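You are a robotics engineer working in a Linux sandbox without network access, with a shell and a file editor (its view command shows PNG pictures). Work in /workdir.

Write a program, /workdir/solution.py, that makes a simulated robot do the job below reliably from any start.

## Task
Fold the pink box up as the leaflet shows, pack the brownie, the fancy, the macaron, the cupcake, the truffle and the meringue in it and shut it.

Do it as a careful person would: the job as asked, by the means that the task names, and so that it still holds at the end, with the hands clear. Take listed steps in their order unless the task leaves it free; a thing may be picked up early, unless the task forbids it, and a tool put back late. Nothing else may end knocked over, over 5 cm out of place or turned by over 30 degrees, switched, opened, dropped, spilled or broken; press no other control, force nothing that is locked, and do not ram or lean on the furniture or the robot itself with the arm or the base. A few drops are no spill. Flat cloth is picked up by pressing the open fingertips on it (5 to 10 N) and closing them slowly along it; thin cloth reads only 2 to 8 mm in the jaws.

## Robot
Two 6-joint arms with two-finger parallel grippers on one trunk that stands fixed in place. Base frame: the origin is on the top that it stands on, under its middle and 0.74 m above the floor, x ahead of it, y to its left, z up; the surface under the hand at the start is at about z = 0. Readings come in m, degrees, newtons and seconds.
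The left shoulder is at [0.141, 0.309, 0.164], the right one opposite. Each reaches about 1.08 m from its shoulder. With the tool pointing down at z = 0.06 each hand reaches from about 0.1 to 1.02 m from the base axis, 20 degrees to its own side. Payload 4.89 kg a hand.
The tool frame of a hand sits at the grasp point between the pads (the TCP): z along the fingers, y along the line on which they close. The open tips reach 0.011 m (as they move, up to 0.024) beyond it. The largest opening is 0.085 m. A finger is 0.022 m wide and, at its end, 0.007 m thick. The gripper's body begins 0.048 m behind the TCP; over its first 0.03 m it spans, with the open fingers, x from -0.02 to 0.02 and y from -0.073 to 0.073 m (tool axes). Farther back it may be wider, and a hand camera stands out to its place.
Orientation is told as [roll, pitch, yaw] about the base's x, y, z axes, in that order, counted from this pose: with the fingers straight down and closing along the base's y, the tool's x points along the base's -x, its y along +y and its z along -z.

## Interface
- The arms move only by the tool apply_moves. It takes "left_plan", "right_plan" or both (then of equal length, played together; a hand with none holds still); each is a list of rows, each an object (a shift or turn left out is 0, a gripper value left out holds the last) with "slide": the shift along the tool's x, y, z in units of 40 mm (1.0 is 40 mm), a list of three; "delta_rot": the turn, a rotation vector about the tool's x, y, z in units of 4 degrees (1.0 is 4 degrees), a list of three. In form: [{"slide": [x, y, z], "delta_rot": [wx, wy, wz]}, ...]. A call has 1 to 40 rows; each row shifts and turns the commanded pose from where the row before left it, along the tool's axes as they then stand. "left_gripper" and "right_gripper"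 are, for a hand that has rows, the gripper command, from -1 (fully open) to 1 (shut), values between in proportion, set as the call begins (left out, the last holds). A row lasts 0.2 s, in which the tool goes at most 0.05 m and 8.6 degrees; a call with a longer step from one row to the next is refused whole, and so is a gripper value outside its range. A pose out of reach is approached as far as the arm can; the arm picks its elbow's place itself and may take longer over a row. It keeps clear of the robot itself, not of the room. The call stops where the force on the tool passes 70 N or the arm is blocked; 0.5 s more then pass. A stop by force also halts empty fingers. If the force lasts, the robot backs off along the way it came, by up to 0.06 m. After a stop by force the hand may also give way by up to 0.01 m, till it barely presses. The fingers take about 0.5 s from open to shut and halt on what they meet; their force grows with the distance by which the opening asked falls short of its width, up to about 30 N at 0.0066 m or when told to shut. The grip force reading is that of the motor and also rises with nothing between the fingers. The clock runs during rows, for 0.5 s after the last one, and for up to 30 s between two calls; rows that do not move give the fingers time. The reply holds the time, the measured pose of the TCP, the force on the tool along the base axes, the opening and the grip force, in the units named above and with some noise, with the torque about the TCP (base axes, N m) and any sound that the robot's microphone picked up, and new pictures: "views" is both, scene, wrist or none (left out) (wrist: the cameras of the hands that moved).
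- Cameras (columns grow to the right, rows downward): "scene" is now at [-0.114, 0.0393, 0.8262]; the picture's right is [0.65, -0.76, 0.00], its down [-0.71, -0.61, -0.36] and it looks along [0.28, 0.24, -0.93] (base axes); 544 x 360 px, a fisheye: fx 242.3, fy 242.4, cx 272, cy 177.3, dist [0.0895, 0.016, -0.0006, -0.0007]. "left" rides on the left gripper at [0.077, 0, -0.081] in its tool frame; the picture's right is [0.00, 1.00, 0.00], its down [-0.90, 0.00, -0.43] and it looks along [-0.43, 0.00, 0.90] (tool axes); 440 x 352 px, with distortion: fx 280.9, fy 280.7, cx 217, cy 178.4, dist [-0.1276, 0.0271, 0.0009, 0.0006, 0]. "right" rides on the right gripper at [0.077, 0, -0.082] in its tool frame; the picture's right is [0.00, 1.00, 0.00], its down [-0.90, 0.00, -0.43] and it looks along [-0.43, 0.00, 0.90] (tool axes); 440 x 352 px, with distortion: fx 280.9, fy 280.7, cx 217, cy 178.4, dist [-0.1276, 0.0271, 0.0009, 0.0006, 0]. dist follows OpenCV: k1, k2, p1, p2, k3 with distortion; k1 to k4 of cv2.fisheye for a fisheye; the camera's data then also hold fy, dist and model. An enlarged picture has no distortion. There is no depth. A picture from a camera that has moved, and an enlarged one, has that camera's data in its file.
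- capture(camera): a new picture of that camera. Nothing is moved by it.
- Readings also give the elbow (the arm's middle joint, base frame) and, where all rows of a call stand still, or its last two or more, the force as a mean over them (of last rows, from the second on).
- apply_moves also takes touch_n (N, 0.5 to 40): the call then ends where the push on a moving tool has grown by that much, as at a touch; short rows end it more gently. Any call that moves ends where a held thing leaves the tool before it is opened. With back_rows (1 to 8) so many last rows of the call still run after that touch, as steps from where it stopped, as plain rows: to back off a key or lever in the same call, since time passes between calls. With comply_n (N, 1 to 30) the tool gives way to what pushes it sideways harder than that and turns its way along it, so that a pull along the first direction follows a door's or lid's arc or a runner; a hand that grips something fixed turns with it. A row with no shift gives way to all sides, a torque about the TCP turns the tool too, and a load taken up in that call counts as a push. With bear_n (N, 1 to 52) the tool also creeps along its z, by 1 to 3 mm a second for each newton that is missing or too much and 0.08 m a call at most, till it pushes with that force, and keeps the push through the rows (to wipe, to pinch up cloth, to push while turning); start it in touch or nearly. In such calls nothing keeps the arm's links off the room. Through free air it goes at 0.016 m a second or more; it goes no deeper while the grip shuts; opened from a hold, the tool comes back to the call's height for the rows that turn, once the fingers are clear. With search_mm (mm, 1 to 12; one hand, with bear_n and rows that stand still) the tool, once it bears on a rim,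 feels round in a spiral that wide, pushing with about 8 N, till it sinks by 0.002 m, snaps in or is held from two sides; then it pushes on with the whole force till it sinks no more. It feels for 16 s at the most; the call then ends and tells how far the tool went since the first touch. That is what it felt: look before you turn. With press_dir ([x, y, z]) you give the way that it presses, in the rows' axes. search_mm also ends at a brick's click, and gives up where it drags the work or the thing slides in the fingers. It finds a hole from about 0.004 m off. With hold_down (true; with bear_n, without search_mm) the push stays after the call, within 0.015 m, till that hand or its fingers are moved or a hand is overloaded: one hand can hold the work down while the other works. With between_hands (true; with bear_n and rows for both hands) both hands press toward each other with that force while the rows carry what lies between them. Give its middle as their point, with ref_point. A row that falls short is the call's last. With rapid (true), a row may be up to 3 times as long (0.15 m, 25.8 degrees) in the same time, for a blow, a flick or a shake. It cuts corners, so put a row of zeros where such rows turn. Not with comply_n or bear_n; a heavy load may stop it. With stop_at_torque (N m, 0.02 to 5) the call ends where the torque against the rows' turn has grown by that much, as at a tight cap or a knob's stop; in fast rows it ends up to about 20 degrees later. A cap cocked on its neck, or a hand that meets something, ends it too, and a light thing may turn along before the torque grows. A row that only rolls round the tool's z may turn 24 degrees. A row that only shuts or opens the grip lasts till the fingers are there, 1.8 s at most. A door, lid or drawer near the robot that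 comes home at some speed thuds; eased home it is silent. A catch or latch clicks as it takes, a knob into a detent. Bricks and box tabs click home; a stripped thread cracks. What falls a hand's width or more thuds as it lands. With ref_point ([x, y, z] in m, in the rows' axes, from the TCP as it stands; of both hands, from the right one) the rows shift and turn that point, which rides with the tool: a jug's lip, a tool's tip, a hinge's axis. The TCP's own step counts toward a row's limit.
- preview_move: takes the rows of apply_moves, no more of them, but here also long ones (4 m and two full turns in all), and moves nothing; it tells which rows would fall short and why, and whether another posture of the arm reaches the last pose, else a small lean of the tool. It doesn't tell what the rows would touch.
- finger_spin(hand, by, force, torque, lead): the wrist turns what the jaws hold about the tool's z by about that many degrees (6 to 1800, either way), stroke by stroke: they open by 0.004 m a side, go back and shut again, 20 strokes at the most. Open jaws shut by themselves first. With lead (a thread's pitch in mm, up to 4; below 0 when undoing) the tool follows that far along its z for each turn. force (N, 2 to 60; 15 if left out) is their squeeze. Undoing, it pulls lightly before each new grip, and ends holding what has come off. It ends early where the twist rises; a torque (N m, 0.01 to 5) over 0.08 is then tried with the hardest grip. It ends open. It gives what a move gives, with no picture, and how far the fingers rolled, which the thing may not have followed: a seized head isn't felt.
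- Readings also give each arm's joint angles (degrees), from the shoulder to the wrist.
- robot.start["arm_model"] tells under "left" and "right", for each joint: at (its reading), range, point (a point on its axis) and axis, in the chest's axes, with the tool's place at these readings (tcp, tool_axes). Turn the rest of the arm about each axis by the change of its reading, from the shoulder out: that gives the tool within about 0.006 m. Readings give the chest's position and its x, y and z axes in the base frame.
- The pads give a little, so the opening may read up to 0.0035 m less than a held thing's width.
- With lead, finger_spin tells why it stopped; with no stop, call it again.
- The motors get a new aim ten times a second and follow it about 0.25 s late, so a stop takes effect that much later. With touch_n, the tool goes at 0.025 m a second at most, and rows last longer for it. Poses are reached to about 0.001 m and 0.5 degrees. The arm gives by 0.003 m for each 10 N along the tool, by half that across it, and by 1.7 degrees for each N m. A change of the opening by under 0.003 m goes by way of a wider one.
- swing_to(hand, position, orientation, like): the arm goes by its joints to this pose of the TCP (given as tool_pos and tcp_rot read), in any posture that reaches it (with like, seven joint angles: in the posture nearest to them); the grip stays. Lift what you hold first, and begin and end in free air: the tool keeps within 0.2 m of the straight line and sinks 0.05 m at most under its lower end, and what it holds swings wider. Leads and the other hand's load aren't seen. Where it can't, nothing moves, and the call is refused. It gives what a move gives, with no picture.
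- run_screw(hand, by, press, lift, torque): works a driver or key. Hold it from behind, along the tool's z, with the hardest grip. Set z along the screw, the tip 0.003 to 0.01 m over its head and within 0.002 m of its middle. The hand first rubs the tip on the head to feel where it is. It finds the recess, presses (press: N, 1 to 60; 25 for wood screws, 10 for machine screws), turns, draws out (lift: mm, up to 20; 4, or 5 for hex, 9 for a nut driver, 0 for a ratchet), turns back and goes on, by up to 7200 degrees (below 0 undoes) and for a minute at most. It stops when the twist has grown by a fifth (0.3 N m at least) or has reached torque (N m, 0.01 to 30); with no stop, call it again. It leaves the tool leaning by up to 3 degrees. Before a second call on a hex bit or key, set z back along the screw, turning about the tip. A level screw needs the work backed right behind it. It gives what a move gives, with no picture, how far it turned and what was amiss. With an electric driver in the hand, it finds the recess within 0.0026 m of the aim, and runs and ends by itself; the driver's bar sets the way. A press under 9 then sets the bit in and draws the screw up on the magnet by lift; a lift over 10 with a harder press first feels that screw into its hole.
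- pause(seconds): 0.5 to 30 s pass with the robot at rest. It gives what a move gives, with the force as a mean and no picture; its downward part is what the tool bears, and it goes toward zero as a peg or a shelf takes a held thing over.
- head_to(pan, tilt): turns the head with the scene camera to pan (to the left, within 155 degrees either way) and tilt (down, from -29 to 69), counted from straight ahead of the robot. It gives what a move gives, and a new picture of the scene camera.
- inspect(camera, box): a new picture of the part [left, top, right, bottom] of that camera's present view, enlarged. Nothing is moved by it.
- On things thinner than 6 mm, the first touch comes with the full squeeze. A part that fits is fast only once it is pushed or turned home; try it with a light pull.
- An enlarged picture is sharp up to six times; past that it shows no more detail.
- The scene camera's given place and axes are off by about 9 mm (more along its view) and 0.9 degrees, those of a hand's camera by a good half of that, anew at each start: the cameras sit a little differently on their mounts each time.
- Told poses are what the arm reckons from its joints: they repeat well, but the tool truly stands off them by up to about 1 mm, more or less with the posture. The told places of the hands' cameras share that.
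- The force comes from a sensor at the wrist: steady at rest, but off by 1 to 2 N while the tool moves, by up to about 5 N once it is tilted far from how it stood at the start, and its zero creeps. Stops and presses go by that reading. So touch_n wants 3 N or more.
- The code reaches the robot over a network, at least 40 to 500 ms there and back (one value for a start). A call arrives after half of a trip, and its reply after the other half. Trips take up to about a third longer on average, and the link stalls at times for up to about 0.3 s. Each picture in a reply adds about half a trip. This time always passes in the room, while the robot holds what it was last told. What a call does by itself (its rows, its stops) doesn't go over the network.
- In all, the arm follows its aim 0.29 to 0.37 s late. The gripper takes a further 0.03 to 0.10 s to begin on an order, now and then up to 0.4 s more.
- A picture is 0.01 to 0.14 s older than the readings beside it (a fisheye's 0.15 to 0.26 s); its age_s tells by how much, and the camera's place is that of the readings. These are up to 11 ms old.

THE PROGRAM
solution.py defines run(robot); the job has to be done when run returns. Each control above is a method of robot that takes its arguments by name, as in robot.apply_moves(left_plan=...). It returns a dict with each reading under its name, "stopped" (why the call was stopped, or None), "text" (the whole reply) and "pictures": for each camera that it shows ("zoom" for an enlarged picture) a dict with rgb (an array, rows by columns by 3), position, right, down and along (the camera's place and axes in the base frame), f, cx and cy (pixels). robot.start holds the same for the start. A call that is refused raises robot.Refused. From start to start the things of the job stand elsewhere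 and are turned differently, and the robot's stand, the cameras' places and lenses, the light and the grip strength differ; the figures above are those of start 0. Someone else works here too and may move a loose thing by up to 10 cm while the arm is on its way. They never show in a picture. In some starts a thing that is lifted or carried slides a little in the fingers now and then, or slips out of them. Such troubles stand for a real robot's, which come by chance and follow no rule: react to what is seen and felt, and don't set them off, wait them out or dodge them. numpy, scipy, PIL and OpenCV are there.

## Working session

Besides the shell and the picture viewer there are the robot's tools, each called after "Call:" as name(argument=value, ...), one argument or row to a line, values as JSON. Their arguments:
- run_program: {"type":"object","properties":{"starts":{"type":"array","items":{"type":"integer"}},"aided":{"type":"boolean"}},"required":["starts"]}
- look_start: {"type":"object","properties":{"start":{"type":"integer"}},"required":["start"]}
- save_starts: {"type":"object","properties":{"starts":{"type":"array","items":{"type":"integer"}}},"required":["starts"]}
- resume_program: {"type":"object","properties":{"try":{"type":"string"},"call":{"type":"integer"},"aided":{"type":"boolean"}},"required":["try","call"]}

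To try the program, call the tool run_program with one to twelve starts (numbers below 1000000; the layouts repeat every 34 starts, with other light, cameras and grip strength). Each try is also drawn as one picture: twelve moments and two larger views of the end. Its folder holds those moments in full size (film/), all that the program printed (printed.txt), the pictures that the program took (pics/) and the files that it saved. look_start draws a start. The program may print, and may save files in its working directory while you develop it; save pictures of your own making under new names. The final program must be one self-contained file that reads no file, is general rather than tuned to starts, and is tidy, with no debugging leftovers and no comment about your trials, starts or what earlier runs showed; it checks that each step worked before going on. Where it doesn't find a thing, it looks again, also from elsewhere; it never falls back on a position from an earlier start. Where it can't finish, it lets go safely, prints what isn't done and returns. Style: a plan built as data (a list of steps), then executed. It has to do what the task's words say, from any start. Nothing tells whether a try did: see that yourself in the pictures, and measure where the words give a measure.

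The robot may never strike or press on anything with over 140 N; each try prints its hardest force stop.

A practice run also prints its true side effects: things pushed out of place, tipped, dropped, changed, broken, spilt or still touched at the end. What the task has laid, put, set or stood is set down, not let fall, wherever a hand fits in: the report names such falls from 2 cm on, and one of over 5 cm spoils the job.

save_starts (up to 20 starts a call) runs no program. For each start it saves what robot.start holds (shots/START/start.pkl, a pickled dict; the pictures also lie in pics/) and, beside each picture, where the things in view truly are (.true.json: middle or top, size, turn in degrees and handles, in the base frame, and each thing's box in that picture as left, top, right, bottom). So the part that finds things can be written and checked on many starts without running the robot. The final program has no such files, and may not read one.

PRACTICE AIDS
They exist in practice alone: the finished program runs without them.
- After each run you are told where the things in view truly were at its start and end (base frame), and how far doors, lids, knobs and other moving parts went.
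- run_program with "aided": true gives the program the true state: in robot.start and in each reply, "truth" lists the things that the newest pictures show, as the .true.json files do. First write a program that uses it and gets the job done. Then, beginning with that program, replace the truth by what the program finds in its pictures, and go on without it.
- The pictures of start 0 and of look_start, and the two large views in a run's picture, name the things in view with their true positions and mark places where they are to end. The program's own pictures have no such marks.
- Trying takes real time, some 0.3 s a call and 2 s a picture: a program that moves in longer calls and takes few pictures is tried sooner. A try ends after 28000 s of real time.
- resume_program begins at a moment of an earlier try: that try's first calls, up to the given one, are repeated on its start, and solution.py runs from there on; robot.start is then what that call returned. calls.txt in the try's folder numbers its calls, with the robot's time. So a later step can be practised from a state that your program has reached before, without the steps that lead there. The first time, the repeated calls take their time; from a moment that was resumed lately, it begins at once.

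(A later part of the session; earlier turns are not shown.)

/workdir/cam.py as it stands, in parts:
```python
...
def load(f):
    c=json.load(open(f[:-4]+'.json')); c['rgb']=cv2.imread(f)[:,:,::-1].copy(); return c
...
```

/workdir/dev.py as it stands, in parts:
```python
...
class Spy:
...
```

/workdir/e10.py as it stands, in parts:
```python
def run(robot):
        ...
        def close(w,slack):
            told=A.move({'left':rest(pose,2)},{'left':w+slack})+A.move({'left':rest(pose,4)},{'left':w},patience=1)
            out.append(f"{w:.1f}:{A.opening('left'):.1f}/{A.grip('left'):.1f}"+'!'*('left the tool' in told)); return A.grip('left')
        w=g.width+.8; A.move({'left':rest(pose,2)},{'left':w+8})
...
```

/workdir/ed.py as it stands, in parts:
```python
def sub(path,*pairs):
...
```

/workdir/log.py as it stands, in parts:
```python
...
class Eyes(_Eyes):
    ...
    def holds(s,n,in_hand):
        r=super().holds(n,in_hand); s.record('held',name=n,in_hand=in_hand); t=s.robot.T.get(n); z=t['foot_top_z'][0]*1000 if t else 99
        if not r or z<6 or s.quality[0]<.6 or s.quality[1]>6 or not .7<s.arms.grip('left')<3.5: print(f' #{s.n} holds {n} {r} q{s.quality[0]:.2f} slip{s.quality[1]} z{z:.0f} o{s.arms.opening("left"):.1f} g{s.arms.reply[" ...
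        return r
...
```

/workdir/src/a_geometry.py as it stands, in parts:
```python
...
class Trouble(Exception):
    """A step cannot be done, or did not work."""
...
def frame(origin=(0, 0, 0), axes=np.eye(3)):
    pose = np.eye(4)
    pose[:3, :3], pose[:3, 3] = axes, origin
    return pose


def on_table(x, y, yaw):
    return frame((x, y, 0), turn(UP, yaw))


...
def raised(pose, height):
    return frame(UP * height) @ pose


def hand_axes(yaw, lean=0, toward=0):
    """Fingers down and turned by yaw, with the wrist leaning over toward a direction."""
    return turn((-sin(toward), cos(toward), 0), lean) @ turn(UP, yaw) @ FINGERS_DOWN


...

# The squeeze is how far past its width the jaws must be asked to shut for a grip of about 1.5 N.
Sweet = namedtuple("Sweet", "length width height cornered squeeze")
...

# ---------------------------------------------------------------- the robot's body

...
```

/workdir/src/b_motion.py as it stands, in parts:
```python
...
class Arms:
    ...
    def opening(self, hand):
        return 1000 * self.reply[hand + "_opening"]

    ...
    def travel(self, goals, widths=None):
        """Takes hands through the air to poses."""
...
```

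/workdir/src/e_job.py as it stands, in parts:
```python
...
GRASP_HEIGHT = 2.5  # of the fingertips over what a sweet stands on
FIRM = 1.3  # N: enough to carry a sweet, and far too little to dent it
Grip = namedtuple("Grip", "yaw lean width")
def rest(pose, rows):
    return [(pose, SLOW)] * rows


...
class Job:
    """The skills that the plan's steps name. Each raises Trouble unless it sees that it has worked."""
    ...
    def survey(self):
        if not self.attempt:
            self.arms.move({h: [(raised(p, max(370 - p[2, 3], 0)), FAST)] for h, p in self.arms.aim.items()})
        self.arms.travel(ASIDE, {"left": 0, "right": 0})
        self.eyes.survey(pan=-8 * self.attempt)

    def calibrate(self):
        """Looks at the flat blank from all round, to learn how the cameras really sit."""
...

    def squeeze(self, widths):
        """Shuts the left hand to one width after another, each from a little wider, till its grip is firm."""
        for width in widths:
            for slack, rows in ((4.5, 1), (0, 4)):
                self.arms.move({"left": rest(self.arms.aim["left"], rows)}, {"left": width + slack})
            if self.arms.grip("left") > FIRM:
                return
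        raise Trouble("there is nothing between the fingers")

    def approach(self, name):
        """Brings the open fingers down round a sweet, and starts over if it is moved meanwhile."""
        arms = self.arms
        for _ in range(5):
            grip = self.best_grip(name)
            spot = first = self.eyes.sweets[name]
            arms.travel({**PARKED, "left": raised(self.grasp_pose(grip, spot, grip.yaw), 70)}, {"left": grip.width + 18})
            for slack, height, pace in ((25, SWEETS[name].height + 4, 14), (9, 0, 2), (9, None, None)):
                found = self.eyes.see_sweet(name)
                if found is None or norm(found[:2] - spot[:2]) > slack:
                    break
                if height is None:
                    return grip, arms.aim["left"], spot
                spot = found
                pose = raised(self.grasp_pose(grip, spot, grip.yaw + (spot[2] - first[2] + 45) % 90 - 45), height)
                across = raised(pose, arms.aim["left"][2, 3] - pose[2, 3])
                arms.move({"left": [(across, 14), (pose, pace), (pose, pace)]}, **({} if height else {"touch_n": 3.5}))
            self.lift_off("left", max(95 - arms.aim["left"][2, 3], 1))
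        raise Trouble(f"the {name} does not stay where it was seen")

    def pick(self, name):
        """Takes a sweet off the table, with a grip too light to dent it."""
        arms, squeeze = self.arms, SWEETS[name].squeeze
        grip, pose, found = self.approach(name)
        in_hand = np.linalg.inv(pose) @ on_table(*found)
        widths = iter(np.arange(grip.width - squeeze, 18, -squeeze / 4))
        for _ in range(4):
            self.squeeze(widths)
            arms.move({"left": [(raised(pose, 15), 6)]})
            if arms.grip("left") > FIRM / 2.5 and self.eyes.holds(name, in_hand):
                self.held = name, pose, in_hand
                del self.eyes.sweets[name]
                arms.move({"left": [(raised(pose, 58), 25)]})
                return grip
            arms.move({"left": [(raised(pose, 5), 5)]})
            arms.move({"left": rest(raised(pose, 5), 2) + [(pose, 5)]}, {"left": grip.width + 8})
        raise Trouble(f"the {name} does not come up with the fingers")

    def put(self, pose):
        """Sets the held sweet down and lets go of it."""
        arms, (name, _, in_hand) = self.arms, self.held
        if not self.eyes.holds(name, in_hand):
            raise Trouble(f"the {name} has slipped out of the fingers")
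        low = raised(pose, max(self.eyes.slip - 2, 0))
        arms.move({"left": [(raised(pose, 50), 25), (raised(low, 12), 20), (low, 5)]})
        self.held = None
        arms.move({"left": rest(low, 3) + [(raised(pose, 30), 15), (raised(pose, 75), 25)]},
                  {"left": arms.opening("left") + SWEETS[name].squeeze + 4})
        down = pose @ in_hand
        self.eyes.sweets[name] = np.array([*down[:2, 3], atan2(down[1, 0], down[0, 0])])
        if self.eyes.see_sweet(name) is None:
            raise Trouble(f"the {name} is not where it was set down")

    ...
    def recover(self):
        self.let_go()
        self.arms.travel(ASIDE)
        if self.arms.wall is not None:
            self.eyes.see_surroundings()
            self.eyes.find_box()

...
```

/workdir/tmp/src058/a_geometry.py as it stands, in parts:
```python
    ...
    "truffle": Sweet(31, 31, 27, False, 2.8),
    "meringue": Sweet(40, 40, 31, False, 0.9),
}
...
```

```bash
cd /workdir && cat src/d_eyes.py
```

```text
# ---------------------------------------------------------------- pictures


class Picture:
    """An undistorted picture, with its camera's pose and the robot's capsules at that moment."""

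    def __init__(self, camera, shot, capsules, radii):
        self.camera = camera
        self.lens = np.array([[shot["f"], 0, shot["cx"]], [0, shot.get("fy") or shot["f"], shot["cy"]], [0, 0, 1]])
        self.rgb = np.float32(shot["rgb"])
        if np.any(shot.get("dist")):
            self.rgb = cv2.undistort(self.rgb, self.lens, np.array(shot["dist"]))
        axes = np.transpose([shot["right"], shot["down"], shot["along"]])
        self.pose = self.told = frame(np.multiply(shot["position"], 1000), axes)
        own = segment_gaps(capsules, self.pose[:3, 3] + np.outer((0, 1), UP)) < radii + 4
        self.capsules, self.radii = capsules[~own], radii[~own]

    def mount(self, error):
        """Corrects the camera's pose: a shift and a turn on its mount, and a shift of what carries it."""
        shift, twist = error[:6].reshape(2, 3) @ (np.eye(3) if self.camera == "scene" else self.told[:3, :3].T)
        self.pose = frame(self.told[:3, 3] + shift + error[6:], turn(twist, 1) @ self.told[:3, :3])
        return self

    def local(self, points):
        return (points - self.pose[:3, 3]) @ self.pose[:3, :3]

    def pixels(self, points):
        seen = self.local(points) @ self.lens.T
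        return seen[..., :2] / np.maximum(seen[..., 2:], 1)

    def rays(self, pixels):
        """The ways from the camera through pixels, scaled to a depth of 1."""
        return np.insert(pixels, 2, 1, -1) @ (self.pose[:3, :3] @ np.linalg.inv(self.lens)).T

    def points(self, pixels, height=0):
        rays = self.rays(pixels)
        return self.pose[:3, 3] + rays * (self.pose[2, 3] - height) / np.maximum(-rays[..., 2:], 0.05)

    def shows(self, points):
        """Whether points lie in the picture, and not behind the robot."""
        pixels = self.pixels(points)
        shown = (pixels > 4).all(-1) & (pixels < np.array(self.rgb.shape[1::-1]) - 5).all(-1)
        lines = np.stack(np.broadcast_arrays(self.pose[:3, 3], points[shown]), 1)
        shown[shown] = (segment_gaps(lines[:, None], self.capsules) > self.radii).all(1)
        return shown

    def grid(self, step):
        rows, columns = self.rgb.shape[:2]
        return np.stack(np.meshgrid(np.arange(0, columns, step), np.arange(0, rows, step)), -1) + (step - 1) / 2

    def unhidden(self, height):
        """For each pixel, how far it sees past the robot down to this height: from 0 to 1."""
        return cv2.resize(np.float32(self.shows(self.points(self.grid(8), height))), self.rgb.shape[1::-1])

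    def depths(self, pixels, outlines):
        """At what depth each pixel meets the nearest of these flat, convex outlines."""
        corners, rays = outlines - self.pose[:3, 3], self.rays(pixels)
        fans = np.cross(corners, np.roll(corners, -1, 1))
        normals = fans.sum(1)
        heights = dot(normals, corners[:, 0])
        inside = ((fans * np.sign(heights)[:, None, None]) @ rays.T >= 0).all(1)
        return np.where(inside, heights[:, None] / (normals @ rays.T + 1e-9), np.inf).min(0)


def read(image, pixels):
    """The values of an image at an (n, m, 2) array of pixels; 0 outside it."""
    return cv2.remap(image, np.float32(pixels), None, cv2.INTER_LINEAR)


def pinkness(rgb):
    """About 0 on the table and on the robot, and over PINK on the card, also where glare makes it pale."""
    return np.log(rgb + 12) @ np.float32([1, -2, 1]) * np.clip(rgb[..., 1] / 90 - 0.3, 1, 2)


# ---------------------------------------------------------------- finding the box

PINK = 0.24
MOUNT_ERROR = {"scene": np.repeat([7, 0.6, 1], 3), **dict.fromkeys(HANDS, np.repeat([3.5, 0.35, 0.6], 3))}
Match = namedtuple("Match", "picture chosen faces pixels normals scale support")


def on_card(point, panels=PANELS.values()):
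    return any(cv2.pointPolygonTest(np.float32(p.outline), tuple(map(float, point)), False) >= 0 for p in panels)


def rim_samples():
    """Along all outlines: the panel's number, a point, the way out of the panel, and whether it is a cut edge."""
    samples = []
    for number, panel in enumerate(PANELS.values()):
        corners = np.array(panel.outline, float)
        for a, b in zip(corners, np.roll(corners, -1, 0)):
            out = np.array([b[1] - a[1], a[0] - b[0]]) / norm(b - a)
            count = int(norm(b - a) / (6 if "ear" in list(PANELS)[number] else 11))
            for point in a + np.outer((np.arange(count) + 0.5) / max(count, 1), b - a):
                samples.append((number, (*point, 0, 1), (*out, 0, 0), not on_card(point + out)))
    return [np.array(column) for column in zip(*samples)]


def face_samples():
    samples = [(number, (x, y, 0, 1)) for number, panel in enumerate(PANELS.values())
               for x in range(-138, 139, 23) for y in range(-320, 186, 22) if on_card((x, y), [panel])]
    return [np.array(column) for column in zip(*samples)]


RIM_PANEL, RIM_POINT, RIM_OUT, RIM_CUT = rim_samples()
FACE_PANEL, FACE_POINT = face_samples()
CORNERS = np.array([[(*p.outline[min(i, len(p.outline) - 1)], 0, 1) for i in range(7)] for p in PANELS.values()])


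def box_poses(place, angles):
    return (on_table(*place) @ np.array(list(panel_poses(angles).values())))[:, :3]


def each(poses, vectors):
    return np.einsum("nij,n...j->n...i", poses, vectors)


def match_rim(picture, poses, reach):
    """Looks across each edge of the model that should show, up to reach mm off, for where the pink ends."""
    frames = poses[RIM_PANEL]
    middles, outs = each(frames, RIM_POINT), each(frames, RIM_OUT)
    sight = picture.pose[:3, 3] - middles
    # The pink ends on the card's near face at a cut, but goes on round a crease.
    face = np.sign(dot(sight, frames[:, :, 2])) * np.where(RIM_CUT, 1, -np.sign(dot(sight, outs)))
    faces = RIM_POINT + CARD / 2 * (np.outer(face, (0, 0, 1, 0)) + RIM_OUT * ~RIM_CUT[:, None] / 2)
    points = each(frames, faces)
    pixels, depth = picture.pixels(points), np.maximum(picture.local(points)[:, 2], 1)
    normals = (picture.pixels(points + np.cross(frames[:, :, 2], outs)) - pixels)[:, ::-1] * (1, -1)
    normals *= (np.sign(dot(normals, picture.pixels(points + outs) - pixels)) / (norm(normals) + 1e-9))[:, None]
    scale = picture.lens[0, 0] / depth
    inner, at, *outer = (picture.depths(pixels + normals * (side * (1 + scale))[:, None], each(poses, CORNERS))
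                         for side in (-1, 0, 1, 3))
    bare = np.isinf(outer).all(0)
    cut_shows = RIM_CUT & (CARD * scale * dot(outs, sight) / norm(sight) > 0.7) & (middles[:, 2] > 5) & (reach < 8)
    in_front = (at > depth - np.where(RIM_CUT, 0.5, 3)) & (inner > depth - 25) & np.isfinite(inner)
    chosen = (depth > 50) & in_front & (bare | cut_shows)
    chosen[chosen] = picture.shows(points[chosen])
    faces, pixels, normals, scale = faces[chosen], pixels[chosen], normals[chosen], scale[chosen]
    if not chosen.any():
        return Match(picture, chosen, faces, pixels, normals, scale, scale)
    step = np.maximum(reach * scale / 12, 0.5)[:, None]
    offsets = np.arange(-15, 16) * step
    colours = read(picture.rgb, pixels[:, None] + normals[:, None] * offsets[..., None])
    colours = cv2.blur(colours, (3, 1))
    pink, tint = pinkness(colours), colours @ (1, -2, 1)
    before, after = np.maximum(pink[:, :-6], pink[:, 1:-5]), np.minimum(pink[:, 5:-1], pink[:, 6:])
    evidence = np.clip((1 - after / np.maximum(before, PINK) - 0.12) / 0.25, 0, 1) * (before > PINK)
    slope = np.where(bare[chosen, None], tint[:, 1:-3] - tint[:, 3:-1], pink[:, 1:-3] - pink[:, 3:-1])
    left, peak, right = slope[:, :-2], slope[:, 1:-1], slope[:, 2:]
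    found = offsets[:, 3:-3] + step * np.clip((right - left) / (4 * peak - 2 * left - 2 * right + 1e-6), -0.5, 0.5)
    merit = evidence * (peak >= np.maximum(left, right)) * np.exp(-2 * (found / (reach * scale[:, None])) ** 2)
    best = found[np.arange(len(found)), merit.argmax(1)]
    return Match(picture, chosen, faces, pixels + normals * best[:, None], normals, scale, merit.max(1))


def misfit(matches, poses):
    """How far, in mm, the model's edges lie off those that were found."""
    return np.concatenate([
        dot(m.picture.pixels(each(poses[RIM_PANEL[m.chosen]], m.faces)) - m.pixels, m.normals) / m.scale * (m.support > 0.15)
        for m in matches])


def edges_seen(pictures, place, angles, reach=4):
    """The length of edge, in cm, that shows where the model has it, and the length that should.

    Edges of the model that fall on one another in a picture count once.
    """
    poses, seen, due = box_poses(place, angles), 0, 1
    for picture in pictures:
        m = match_rim(picture, poses, reach)
        apart = (m.pixels[:, None] - m.pixels) / m.scale[:, None]
        crowd = np.clip(1 - norm(apart) / 10, 0, 1) * np.clip(2 - np.abs(dot(apart, m.normals)) / 1.5, 0, 1)
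        seen, due = seen + (m.support / crowd.sum(0)).sum(), due + (1 / crowd.sum(0)).sum()
    return seen, due


def share_seen(pictures, place, angles):
    return np.divide(*edges_seen(pictures, place, angles))


def agreement(pictures, place, angles):
    return np.dot(edges_seen(pictures, place, angles), (1, -0.4))


def fit_rim(pictures, model, values, spreads, reaches):
    """Tunes the values that model(values) turns into the panels' poses, till the edges fit the pictures."""
    start = values
    for reach in reaches:
        poses = model(values)
        matches = [match_rim(picture, poses, reach) for picture in pictures]

        def errors(values):
            off = misfit(matches, model(values))
            return np.append(off / (1 + (5 * off / reach) ** 2) ** 0.35, (values - start) / spreads)

        values = least_squares(errors, values, x_scale=spreads, ftol=1e-3, max_nfev=8).x
    return values


def fit_box(pictures, place, angles, free=(), reaches=(12, 6, 3)):
    """The place, and the angles with those of the free creases tuned, that fit the pictures best."""
    def tuned(values):
        return values[:3], {**angles, **dict(zip(free, values[3:]))}

    values = np.array([*place, *(angles[name] for name in free)], float)
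    spreads = np.array([15, 15, 5] + [5] * len(free), float)
    return tuned(fit_rim(pictures, lambda v: box_poses(*tuned(v)), values, spreads, reaches))


def search_box(picture, angles, yaws):
    """The place near the robot where the box would cover most pink and least else."""
    pink = pinkness(cv2.GaussianBlur(picture.rgb, (0, 0), 1.5)) > PINK
    value = cv2.GaussianBlur(np.float32(np.where(pink, 1, -picture.unhidden(0))), (0, 0), 4)
    shifts = np.array([(x, y, 0) for x in range(-110, 300, 12) for y in range(-380, -20, 12)])
    scores = np.array([read(value, picture.pixels(each(box_poses((0, 0, yaw), angles)[FACE_PANEL], FACE_POINT)
                                                  + shifts[:, None])).sum(1) for yaw in yaws])
    row, column = np.unravel_index(scores.argmax(), scores.shape)
    return np.array([*shifts[column, :2], yaws[row]], float)


def likely_shapes(name):
    """The crease angles that a panel, with what hangs on it, may have once it has been worked on."""
    if name.endswith("side"):
        return [{name: a, name[:-4] + "front ear": ears, name[:-4] + "back ear": ears}
                for a in range(0, 103, 3) for ears in ((0, -20, -41) if a > 55 else (0,))] + [{name: a} for a in range(75, 103, 3)]
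    if name == "front wall":
        return [{name: a, "wall top": top, "inner wall": inner} for a in range(0, 91, 2)
                for top, inner in ((0, 0), (1, 11), (45, 45))]
    if name == "lid":
        ajar = [(wall, lid) for wall in (20, 30, 40, 45, 50, 55, 65, 75, 84) for lid in range(0, 70, 4)]
        return ([{"back wall": wall, "lid": lid, "lid flap": 50} for wall, lid in [(0, 0)] + ajar]
                + [{"back wall": 88, "lid": lid, "lid flap": 87} for lid in range(93, 77, -2)])
    return [{name: a} for a in range(-84 if name.endswith("ear") else 0, 112, 3)]


# ---------------------------------------------------------------- finding the other things

# Logarithms of red over green, of blue over green and of brightness, each less that of the table.
TONES = {
    "table": (0, 0, 0), "shadow": (0, -0.01, -0.7), "black": (-0.06, 0.06, -1.3), "white": (-0.1, 0.08, 0.35),
    "grey": (-0.14, 0.13, -0.2), "blue": (-0.28, 0.22, -0.3), "pink": (0.18, 0.2, 0), "green": (-0.26, -0.16, 0),
    "mint": (-0.24, -0.05, 0.25), "yellow": (-0.04, -0.26, 0.1), "cream": (-0.1, -0.15, 0.42),
    "orange": (0.12, -0.3, -0.1), "chocolate": (0.23, -0.09, -0.8),
}
# The tones that mark a thing out, those of its trimming, the radius of its corners, and its
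# profile as pairs of a height and a share of its full width.
Look = namedtuple("Look", "tones trimming corner profile")
LOOKS = {
    "brownie": Look(["chocolate"], ["white", "grey"], 2, [(0, 1), (21.5, 0.99)]),
    "fancy": Look(["yellow", "cream"], ["pink", "orange"], 7, [(13, 1.04), (23, 0.93)]),
    "macaron": Look(["green", "mint"], [], 20.5, [(0, 0.8), (7, 1.04), (20.5, 1), (23, 0.8)]),
    "cupcake": Look(["orange", "blue"], ["pink"], 20, [(0, 0.71), (18.5, 1), (28, 0.74), (37, 0.2)]),
    "truffle": Look(["chocolate"], ["orange"], 15.5, [(0, 0.72), (13, 1.04), (22.5, 0.82), (26, 0.4)]),
    "meringue": Look(["white", "grey"], [], 20, [(3, 0.98), (13, 0.88), (31, 0.12)]),
    "plug": Look(["white", "grey"], ["black"], 34, [(0, 1), (4, 1), (27, 0.1)]),
}
SIZES = {"plug": (68, 68), **{name: sweet[:2] for name, sweet in SWEETS.items()}}
RINGS = np.array([0.35, 0.6, 0.8, 0.9, 0.96, 1.04, 1.1, 1.2, 1.35])
RECOGNISED = 0.48


def body_points(name):
    around = np.array([(cos(a), sin(a)) for a in np.arange(7.5, 360, 15)])
    corner = LOOKS[name].corner
    ring = np.sign(around) * (np.divide(SIZES[name], 2) - corner) + corner * around
    return np.array([(*point * share, z) for z, share in LOOKS[name].profile for point in ring])


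def tone(rgb):
    return np.log(rgb + 12) @ np.float32([[1, 0, 1 / 3], [-1, -1, 1 / 3], [0, 1, 1 / 3]])


def table_tone(pictures):
    tones = []
    for picture in pictures:
        points, colours = picture.points(picture.grid(8)), read(picture.rgb, picture.grid(8))
        near = (np.abs(points[..., :2] - (160, 0)) < (220, 500)).all(-1)
        tones.append(tone(colours[near & picture.shows(points) & (pinkness(colours) < PINK)]))
    return np.median(np.concatenate(tones), 0)


class Sighting:
    """Looks for one thing in one picture."""

    def __init__(self, name, picture, table):
        self.name, self.picture, self.body = name, picture, body_points(name)
        tones = tone(cv2.GaussianBlur(picture.rgb, (0, 0), 0.8)) - table
        odds = {key: np.exp(-norm((tones - value) * np.float32([60, 60, 7]))) for key, value in TONES.items()}
        total = sum(odds.values())
        own, trimming = (sum(odds[key] for key in keys) / total for keys in LOOKS[name][:2])
        self.layers = np.float32(tones * (2, 2, 1)), np.float32(own), np.float32(own + trimming)

    def merit(self, pose):
        """Near 1 where the thing's tones fill its outline and end sharply there."""
        hull = cv2.convexHull(np.float32(self.picture.pixels(carry(pose, self.body))))[:, 0]
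        hull = np.append(hull, hull[:1], 0)
        run = np.append(0, np.cumsum(norm(np.diff(hull, axis=0))))
        rim = np.transpose([np.interp(np.arange(96) / 96 * run[-1], run, part) for part in hull.T])
        rings = rim.mean(0) + (rim - rim.mean(0)) * RINGS[:, None, None]
        tones, own, fitting = (read(layer, rings) for layer in self.layers)
        filled = fitting[:5].mean() * min(own[:5].mean() / 0.12, 1) - own[5:].mean()
        sharp = np.tanh(norm(tones[[3, 4]] - tones[[6, 5]]) / 0.4).mean()
        return filled * (0.55 + 0.7 * sharp)

    def settle(self, place):
        """The best place close to this one, and its merit."""
        cornered = 2 * LOOKS[self.name].corner < SIZES[self.name][1]
        shifts, yaws = ((-6, 0, 6), range(0, 180, 20)) if cornered else (range(-12, 13, 4), [0])
        fits = []
        for again in range(3):
            starts = [np.array([place[0] + x, place[1] + y, yaw + 7 * again]) for x in shifts for y in shifts for yaw in yaws]
            start = max(starts, key=lambda start: self.merit(on_table(*start)))
            simplex = start + np.array([(-2, -2, 0), (3, 0, 0), (0, 3, 0), (0, 0, 8)])
            best = minimize(lambda place: -self.merit(on_table(*place * (1, 1, cornered))), start, method="Nelder-Mead",
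                            options={"initial_simplex": simplex, "xatol": 0.2, "fatol": 1e-3, "maxfev": 120})
            place = best.x * (1, 1, cornered)
            fits.append((place, -best.fun))
            if not 0.2 < -best.fun < 0.8:
                break
        return max(fits, key=lambda fit: fit[1])

    def search(self, middle, span, free):
        """The best place within span of middle for which free(points) holds, and its merit."""
        ground = np.stack(np.meshgrid(*(np.arange(m - span, m + span, 2) for m in middle[:2]), [15]), -1)[:, :, 0]
        plan = np.uint8(read(self.layers[1], self.picture.pixels(ground)) > 0.5)
        plan = cv2.morphologyEx(plan, cv2.MORPH_CLOSE, np.ones((3, 3)))
        for outline in cv2.findContours(plan, cv2.RETR_LIST, cv2.CHAIN_APPROX_SIMPLE)[0]:
            if np.ptp(outline, 0).max() < 40:
                cv2.fillConvexPoly(plan, cv2.convexHull(outline), 1)
        near, far = (cv2.GaussianBlur(np.float32(plan), (0, 0), SIZES[self.name][1] / n) for n in (7, 3.5))
        blobs = near - far
        peaks = (blobs == cv2.dilate(blobs, np.ones((11, 11)))) & (blobs > 0.06)
        peaks[peaks] = free(ground[peaks])
        spots = ground[peaks][np.argsort(-blobs[peaks])[:6]]
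        return max(map(self.settle, spots), key=lambda fit: fit[1], default=(None, 0))


def fit_border(pictures, paleness, pale, dark, middle, spans):
    """The place where each of a model's pale points most surely shows paler than its dark neighbour."""
    images = [cv2.GaussianBlur(9 + tone(p.rgb) @ np.float32(paleness), (0, 0), 1) for p in pictures]
    spans, steps = np.array(spans, float), np.array([9.0, 12.0, 2.5])
    for _ in range(4):
        axes = [np.arange(-span, span + step / 2, step) for span, step in zip(spans, steps)]
        places = middle + np.stack(np.meshgrid(*axes), -1).reshape(-1, 3)
        turns = Rotation.from_rotvec(np.outer(places[:, 2], UP), degrees=True).as_matrix()
        sides = [np.einsum("nij,mj->nmi", turns, side) + places[:, None] * (1, 1, 0) for side in (pale, dark)]
        merits = 0
        for picture, image in zip(pictures, images):
            a, b = (read(image, picture.pixels(side)) for side in sides)
            merits = merits + (np.tanh((a - b) / 0.3) * (np.minimum(a, b) > 2)).mean(1)
        middle, spans, steps = places[merits.argmax()], steps * 1.5, steps / 2
        pale, dark = (5 * pale + dark) / 6, (pale + 5 * dark) / 6
    return middle, merits.max()


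def find_leaflet(picture):
    half, slope = LEAFLET_SIZE[1] / 2, np.array([sin(LEAFLET_SLOPE), 0, cos(LEAFLET_SLOPE)])
    border = [((0, y, 0), slope) for y in np.linspace(15 - half, half - 15, 16)]
    border += [(slope * up + (0, side * half, 0), (0, -side, 0)) for up in range(15, 130, 15) for side in (1, -1)]
    points, inward = np.moveaxis(border, 1, 0)
    return fit_border([picture], (-1, 1, 1), points + 10 * inward, points - 10 * inward, (350, -170, 0), (130, 300, 20))


def find_wall(pictures, leaflet):
    """The table's far edge, from where it shows to either side of the leaflet."""
    points = np.array([(0, y, 0) for y in range(-760, 480, 20) if abs(y - 1.25 * leaflet[1]) > 310])
    return fit_border(pictures, (-2, 2, 0), points + (14, 0, 0), points - (14, 0, 0), (650, 0, 0), (150, 0, 2.5))


# ---------------------------------------------------------------- what the robot knows of the table

BOX_GROUND = (-250, -500), (330, 60)
SWEET_GROUND = (-100, -130), (620, 540)
LEAFLET_GROUND = (200, -620), (760, 200)


class Eyes:
    """Takes pictures and keeps track of the box, its creases and the sweets."""

    def __init__(self, robot, arms):
        self.robot, self.arms = robot, arms
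        self.mounts = {camera: np.zeros(9) for camera in MOUNT_ERROR}
        self.tables = {}  # the table's tone in each camera
        self.fisheye = None
        self.place = None  # x, y and yaw of the box
        self.angles = {}
        self.worked = set()  # panels that a hand has been at
        self.fixed = set()  # creases that are locked
        self.sweets = {}  # x, y and yaw of each
        self.slip = 0  # how far the held sweet has slid down in the fingers

    def view(self, camera, ground=BOX_GROUND):
        """A picture from a hand, or an enlarged one of a part of the table from the head."""
        if camera == "scene":
            lens = self.fisheye
            corners = np.array([(x, y, 0) for x, _ in ground for _, y in ground]) / 1000 - lens["position"]
            corners = corners @ np.transpose([lens["right"], lens["down"], lens["along"]])
            pixels = cv2.fisheye.distortPoints((corners[:, :2] / corners[:, 2:])[None], np.eye(3), np.array(lens["dist"]))[0]
            pixels = np.clip(pixels * lens["f"] + (lens["cx"], lens["cy"]), 0, np.subtract(lens["rgb"].shape[1::-1], 1))
            shot = self.robot.inspect(camera=camera, box=[int(p) for p in (*pixels.min(0), *pixels.max(0))])["pictures"]["zoom"]
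        else:
            self.robot.pause(seconds=0.5)
            shot = self.robot.capture(camera=camera)["pictures"][camera]
        return Picture(camera, shot, *self.arms.body()).mount(self.mounts[camera])

    def box_views(self):
        return [self.view("scene")] + [self.view(hand) for hand in HANDS if self.arms.aim[hand][2, 3] < 250]

    def survey(self, pan):
        """Finds the flat blank and all round it with the head's camera."""
        self.fisheye = self.robot.head_to(pan=pan, tilt=68)["pictures"]["scene"]
        picture = self.view("scene")
        self.place = search_box(picture, {}, np.arange(-180, 180, 4))
        self.accept([picture], *self.locate([picture]))
        self.see_surroundings()

    def see_surroundings(self):
        pictures = [self.view("scene", ground) for ground in (SWEET_GROUND, LEAFLET_GROUND)]
        self.tables["scene"] = table_tone(pictures[:1])
        leaflet, clearly = find_leaflet(pictures[1])
        wall, plainly = find_wall(pictures, leaflet)
        if clearly < 0.4 or plainly < 0.15:
            raise Trouble("the leaflet and the wall behind it are not to be seen")
        self.arms.leaflet, self.arms.wall = leaflet - (3, 0, 0), wall + (6, 0, 0)
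        self.find_sweets(pictures[0])

    def calibrate(self, views):
        """Finds how the cameras sit from pictures of the flat blank."""
        def model(values):
            self.mounts = dict(zip(MOUNT_ERROR, values[3:].reshape(3, 9)))
            for picture in pictures:
                picture.mount(self.mounts[picture.camera])
            return box_poses(values[:3], {})

        pictures, earlier = views + [self.view("scene")], self.mounts
        values = fit_rim(pictures, model, np.append(self.place, np.zeros(27)),
                         np.concatenate([(50, 50, 10), *MOUNT_ERROR.values()]), (50, 35, 20, 10, 5, 3, 3))
        model(values)
        if min(share_seen([picture], values[:3], {}) for picture in pictures) < 0.4:
            self.mounts = earlier
            raise Trouble("the pictures of the blank do not agree")
        self.tables["left"] = table_tone([view for view in views if view.camera == "left"])
        self.accept(pictures, values[:3], {})
        self.see_surroundings()

    def loose(self, angles):
        return [name for name, angle in angles.items() if abs(angle) > 5 and name not in self.fixed]

    def locate(self, pictures):
        """Fits the box where it is expected and, if it does not show well there, wherever it may have got to."""
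        def fitted(place):
            place = fit_box(pictures[:1], place, self.angles, reaches=(24, 12))[0]
            return fit_box(pictures, place, self.angles, self.loose(self.angles), (9, 5, 3))

        fits = [fitted(self.place)]
        if share_seen(pictures, *fits[0]) < 0.7:
            fits.append(fitted(search_box(pictures[0], self.angles, self.place[2] + np.arange(-60, 61, 4))))
        return max(fits, key=lambda fit: agreement(pictures, *fit))

    def accept(self, pictures, place, angles):
        seen, due = edges_seen(pictures, place, angles, 7)
        self.quality = seen / due, due
        if seen < max(0.4 * due, 12):
            raise Trouble("the box does not show as it should")
        self.place = place
        self.arms.edges = box_edges(place, self.angles)

    def see_box(self, *names):
        """Measures where the box is, and how the named panels stand."""
        pictures = self.box_views()
        place, angles = self.locate(pictures)
        for name in names:
            shapes = sorted(likely_shapes(name), key=lambda shape: -agreement(pictures, place, {**self.angles, **shape}))
            rivals = []
            for shape in shapes:
                if len(rivals) < 4 and all(abs(shape[name] - rival[name]) > 6 for rival in rivals):
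                    rivals.append({**self.angles, **shape})
            place, angles = max((fit_box(pictures, place, rival, self.loose(rival), (7, 5, 3)) for rival in rivals),
                                key=lambda fit: agreement(pictures, *fit))
            self.angles = angles
        self.accept(pictures, place, angles)

    def find_box(self):
        """Measures the box anew, with each panel that has been worked on and is not locked."""
        worked = {*self.worked, *self.loose(self.angles)} - self.fixed - {"wall top", "inner wall", "back wall"}
        self.see_box(*(["lid"] if "lid" in worked else [name for name in PANELS if name in worked]))

    def fix(self, angles):
        self.angles.update(angles)
        self.fixed.update(angles)

    def clear_ground(self, picture, points):
        """Whether points of the table are in plain view: not behind the robot, the leaflet or the wall."""
        sight = np.linspace(points, picture.pose[:3, 3], 40)
        return picture.shows(points) & (self.arms.to_furniture(sight).min(0) > 0) & (points[:, 0] > -190)

    def find_sweets(self, picture):
        """Notes each thing that the picture shows. What the head does not show counts as lost."""
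        middle = picture.points(picture.lens[:2, 2])
        found = {name: Sighting(name, picture, self.tables[picture.camera]).search(middle, 520, partial(self.clear_ground, picture))
                 for name in LOOKS}
        if picture.camera == "scene":
            self.sweets = {}
        for name, (place, merit) in found.items():
            if merit > RECOGNISED and not any(m > merit and norm((p - place)[:2]) < 20 for p, m in found.values()):
                self.sweets[name] = place

    def see_sweet(self, name):
        """Where the left hand's camera shows a sweet, near where it was last; None if it does not."""
        picture = self.view("left")
        sighting = Sighting(name, picture, self.tables["left"])
        place, merit = sighting.search(self.sweets.pop(name), 160, lambda points: self.arms.to_furniture(points) > 0)
        self.quality = merit, 0
        if merit > RECOGNISED:
            self.sweets[name] = place
        return self.sweets.get(name)

    def holds(self, name, in_hand):
        """Whether a sweet shows in the left hand's fingers, off the table."""
        sighting, pose = Sighting(name, self.view("left"), self.tables["left"]), self.arms.pose("left")
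        merit, self.slip = max((sighting.merit(raised(pose @ frame((x, y, 0)) @ in_hand, -slip)), slip)
                               for slip in range(-2, 20, 2) for x in (-2, 0, 2) for y in range(-6, 7, 2))
        self.quality = merit, self.slip
        return merit > 0.33 and self.slip < (pose @ in_hand)[2, 3] - 7
```

```bash
cd /workdir && ls runs/064_start46 | grep -v look | head; ls runs/065_start46; python3 - <<'E'
import pickle,glob
for r in ('064_start46','064_start56','064_start41'):
    f=sorted(glob.glob(f'runs/{r}/look*.pkl'))[-3]
    d=pickle.load(open(f,'rb'))
    for n in ('brownie','meringue'): print(r,n,d['truth'].get(n))
E
cat dev.py; cat tmp/q9.py; cat e11.py
```

```text
calls.txt
film
film.png
pics
printed.txt
solution.py
calls.txt
film
film.png
grips.txt
pics
printed.txt
solution.py
064_start46 brownie {'name': 'brownie', 'centre': [0.069, -0.144, 0.013], 'size': [0.046, 0.034, 0.022], 'yaw': 180.0, 'tilt': 0, 'foot_top_z': [0.002, 0.024]}
064_start46 meringue {'name': 'meringue', 'centre': [0.129, -0.194, 0.018], 'size': [0.04, 0.04, 0.031], 'yaw': 176.0, 'tilt': 0, 'foot_top_z': [0.002, 0.033]}
064_start56 brownie {'name': 'brownie', 'centre': [0.066, -0.144, 0.013], 'size': [0.046, 0.034, 0.022], 'yaw': 1.0, 'tilt': 0, 'foot_top_z': [0.002, 0.024]}
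064_start56 meringue {'name': 'meringue', 'centre': [0.128, -0.195, 0.018], 'size': [0.04, 0.04, 0.031], 'yaw': -146.0, 'tilt': 0, 'foot_top_z': [0.002, 0.033]}
064_start41 brownie {'name': 'brownie', 'centre': [0.067, -0.146, 0.013], 'size': [0.046, 0.034, 0.022], 'yaw': -180.0, 'tilt': 0, 'foot_top_z': [0.002, 0.024]}
064_start41 meringue {'name': 'meringue', 'centre': [0.128, -0.195, 0.018], 'size': [0.04, 0.04, 0.031], 'yaw': 11.0, 'tilt': 0, 'foot_top_z': [0.002, 0.033]}
# ---- dev helpers (truth printing)
np.set_printoptions(precision=1,suppress=True,linewidth=200)
class Spy:
    def __init__(s,robot,quiet=False):
        s.r=robot; s.start=robot.start; s.Refused=robot.Refused; s.T={}; s.seen=[]; s.quiet=quiet; s.last={}
        if 'left_tool_pos' not in s.start: s.start=robot.pause(seconds=.5)
        s.note(s.start)
    def note(s,r):
        if r.get('truth'): s.seen=[t['name'] for t in r['truth']]
        for t in r.get('truth') or []: s.T[t['name']]=t
        return r
    def place(s):
        x=s.T['pink box']; return np.array([x['centre'][0]*1000,x['centre'][1]*1000,x['yaw']%360-180])
    def angles(s): return {k[9:]:t['now'] for k,t in s.T.items() if 'now' in t and k.startswith('pink box')}
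    def moved(s,k):
        v=s.T[k]['now']
        if abs(v-s.last.get(k,0))>0.9: s.last[k]=v; return True
    def state(s):
        if 'pink box' not in s.T: return ''
        ab=lambda k:''.join(w[0] for w in k[9:].split())
        return ('' if 'pink box' in s.seen else '?')+f"B{s.place()} t{s.T['pink box']['tilt']} "+' '.join(f"{ab(k)}={s.T[k]['now']:.0f}" for k in s.seen if 'now' in s.T[k] and s.moved(k))
    def show(s,r,k):
        if s.quiet and (not r['stopped'] or 'left the tool' in r['stopped'] and len(k['left_plan'] if 'left_plan' in k else '12345')<5) and ('heard' not in r['text'] or 'heard: click, click' in r['text']): return
        ex=[l for l in r['text'].split('\n') if not l.startswith(('left_','right_','chest','head','time_s','right joints','left joints','pictures'))]
        if ex: print('  !!',[e[:70] for e in ex])
        o=''.join(f" {h[0].upper()}{len(k[h+'_plan']) if h+'_plan' in k else ''} o{r[h+'_opening']*1000:.1f} g{r[h+'_grasp_force']:.1f} F{[round(f) for f in r[h+'_wrist_force']]}" for h in ('left','right') if h+'_plan' in k)
        print(' '.join((f"{r['time_s']:.0f}"+o.replace(', ',',')+' '+s.state()).split()))
    def apply_moves(s,**k):
        r=s.note(s.r.apply_moves(**k)); s.show(r,k); return r
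    def pause(s,**k):
        r=s.note(s.r.pause(**k)); s.show(r,k); return r
    def preview_move(s,**k):
        r=s.r.preview_move(**k)
        if 'short' in r['text']: print('  preview:',re.sub(r'row (\d+, )+','',r['text'])[:110].replace('\n',' '))
        return r
    def __getattr__(s,n):
        f=getattr(s.r,n); return lambda **k:s.note(f(**k))
import sys,glob,pickle,numpy as np
for r in sorted(glob.glob('runs/058_*')+glob.glob('runs/064_*')):
    C=[(float(l.split()[1]),l.split()[3]) for l in open(r+'/calls.txt') if l[0].isdigit()]; out=[]; prev=None
    for f in sorted(glob.glob(r+'/look*.pkl'))[55:]:
        d=pickle.load(open(f,'rb'))
        if d['tag']=='held' and prev and prev['tag'] in('sweet','held'):
            n=sum(prev['t']+.3<t<=d['t']+.3 and k=='apply_moves' for t,k in C); out.append(f"{d['name'][:2]}{n}:{d['pics'][-1]['widths']['left']:.1f}")
        prev=d
    print(r[5:8],r[14:],*out)

def run(robot):
    R=Spy(robot,True); job=Job(R); A=job.arms; job.eyes.place=np.array([97.29129342097528, -183.27960465985433, 6.477364190252505])
    R.show=lambda r,k:None
    for z,pace,tilt in ((-1.2,1,0),(-1.2,1,0),(-1.2,2.3,0),(-1.2,1,0)):
        length,at=crease_plane('right side',20,hand_axes(0,tilt,180)); out=[]
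        for i in range(18):
            s=18+.3*(i%5)
            try: job.stroke('right',[(at(length+s,6),12),(at(length+s,3),4.5),(at(length+s,z),1.1),(at(length+s,z),1),(at(length+s-13,z),pace),(at(length+s-13,z),1),(at(length+s-13,6),4.5)]); out.append('.')
            except Trouble as t: out.append(re.findall(r'row (\d+)',str(t))[0]); job.lift_off('right',10)
        print(z,pace,tilt,*out)
```

```bash
cd /workdir && cp -r src tmp/src064 && python3 - <<'E'
from ed import sub
sub('src/a_geometry.py',('# The squeeze is how far','# ---------------------------------------------------------------- the robot\'s body'),'''# The squeeze is how far past its width the jaws must be asked to shut for a grip of about 1 N.
Sweet = namedtuple("Sweet", "length width height cornered squeeze")
SWEETS = {
    "brownie": Sweet(46, 34, 22, True, 1.1),
    "fancy": Sweet(40, 40, 24, True, 1.2),
    "macaron": Sweet(41, 41, 23, False, 0.7),
    "cupcake": Sweet(40, 40, 37, False, 3.0),
    "truffle": Sweet(31, 31, 27, False, 1.6),
    "meringue": Sweet(40, 40, 31, False, 1.3),
}

''')
E
sed -n 136,160p src/a_geometry.py; cat ed.py
```

```text
def box_outlines(place, angles):
    base = on_table(*place)
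    return {name: carry(base @ pose, [(x, y, 0) for x, y in PANELS[name].outline])
            for name, pose in panel_poses(angles).items()}


def box_edges(place, angles):
    return np.concatenate([np.stack([c, np.roll(c, -1, 0)], 1)
                           for c in box_outlines(place, angles).values()])


# The squeeze is how far past its width the jaws must be asked to shut for a grip of about 1 N.
Sweet = namedtuple("Sweet", "length width height cornered squeeze")
SWEETS = {
    "brownie": Sweet(46, 34, 22, True, 1.1),
    "fancy": Sweet(40, 40, 24, True, 1.2),
    "macaron": Sweet(41, 41, 23, False, 0.7),
    "cupcake": Sweet(40, 40, 37, False, 3.0),
    "truffle": Sweet(31, 31, 27, False, 1.6),
    "meringue": Sweet(40, 40, 31, False, 1.3),
}

# ---------------------------------------------------------------- the robot's body

def sub(path,*pairs):
    s=open('/workdir/'+path).read()
    for a,b in zip(pairs[::2],pairs[1::2]):
        if isinstance(a,tuple):
            i=s.index(a[0]); j=s.index(a[1],i) if a[1] else len(s); s=s[:i]+b+s[j:]
        else:
            assert s.count(a)>=1,('missing',a); s=s.replace(a,b)
    open('/workdir/'+path,'w').write(s)
```

```bash
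cd /workdir; grep -h "left the tool" runs/064_start4*/printed.txt | head -5; cat runs/064_start56/printed.txt | head -40
```

```text
 #1 around [3.6 2.  0.6] 2 2 1 3 2 2
 #2 around [0.1 0.5 0.4] 2 1 2 2 2 3
 #85 holds macaron True q0.97 slip-2 z15 o41.6 g4.3
 #87 holds macaron True q1.02 slip-2 z76 o41.6 g5.1
 #94 holds cupcake True q1.02 slip2 z78 o36.4 g0.7
 #106 holds meringue True q0.79 slip4 z15 o37.2 g0.7
The box is folded, packed and shut.
```

```bash
cd /workdir && python3 - <<'E'
from ed import sub
sub('src/a_geometry.py','Sweet(40, 40, 31, False, 1.3)','Sweet(40, 40, 31, False, 0.9)')
sub('src/e_job.py','FIRM = 1.3','FIRM = 0.75',
('    def squeeze(self, widths):','    def approach('),'''    def squeeze(self, widths):
        """Shuts the left hand to one width after another till its grip is firm, in short strokes that land softly."""
        for width in widths:
            for slack, rows in ((3.2, 2), (0, 4)):
                self.arms.move({"left": rest(self.arms.aim["left"], rows)}, {"left": width + slack})
            if self.arms.grip("left") > FIRM:
                return
        raise Trouble("there is nothing between the fingers")

''',
('        arms, squeeze = self.arms, SWEETS[name].squeeze','    def put('),'''        arms = self.arms
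        grip, pose, found = self.approach(name)
        in_hand = np.linalg.inv(pose) @ on_table(*found)
        widths = iter(grip.width - SWEETS[name].squeeze - np.arange(0, 3 + 2 * self.attempt, 0.3))
        for _ in range(4):
            arms.move({"left": rest(arms.aim["left"], 2) + [(pose, 5)]}, {"left": grip.width + 8})
            self.squeeze(widths)
            arms.move({"left": [(raised(pose, 15), 6)]})
            if arms.grip("left") > FIRM / 2 and self.eyes.holds(name, in_hand):
                self.held = name, pose, in_hand
                del self.eyes.sweets[name]
                arms.move({"left": [(raised(pose, 58), 25)]})
                return grip
            arms.move({"left": [(raised(pose, 5), 5)]})
        raise Trouble(f"the {name} does not come up with the fingers")

''',
'{"left": arms.opening("left") + SWEETS[name].squeeze + 4})','{"left": arms.opening("left") + 6})')
E
cat > e12.py <<'E'

def run(robot):
    R=Spy(robot,True); job=Job(R); A=job.arms; E=job.eyes; job.survey(); job.calibrate(); R.show=lambda r,k:None
    mv=A.move; out=[]
    def move(paths,widths=None,patience=4,**k):
        told=mv(paths,widths,patience,**k)
        if patience==4 and widths and len(paths.get('left',()))==4: out.append(f"{A.grip('left'):.1f}"+'!'*('left the tool' in told))
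        return told
    A.move=move
    for name in SWEETS:
        out.clear()
        for again in range(2):
            try:
                g=job.pick(name); pose=job.held[1]; out.append(f"L{A.grip('left'):.1f}")
                A.travel({'left':frame((130,-150,130),hand_axes(-60))}); A.travel({'left':raised(pose,58)}); out.append(f"C{A.grip('left'):.1f}/{A.opening('left'):.1f}")
                job.put(pose); out.append(f's{E.slip}'*(E.slip>4)+'|')
            except Trouble as t:
                out.append(str(t)); job.held=None; job.recover()
        print(name[:2],*out)
E
./mk.sh dev.py e12.py
```

```text
built
```

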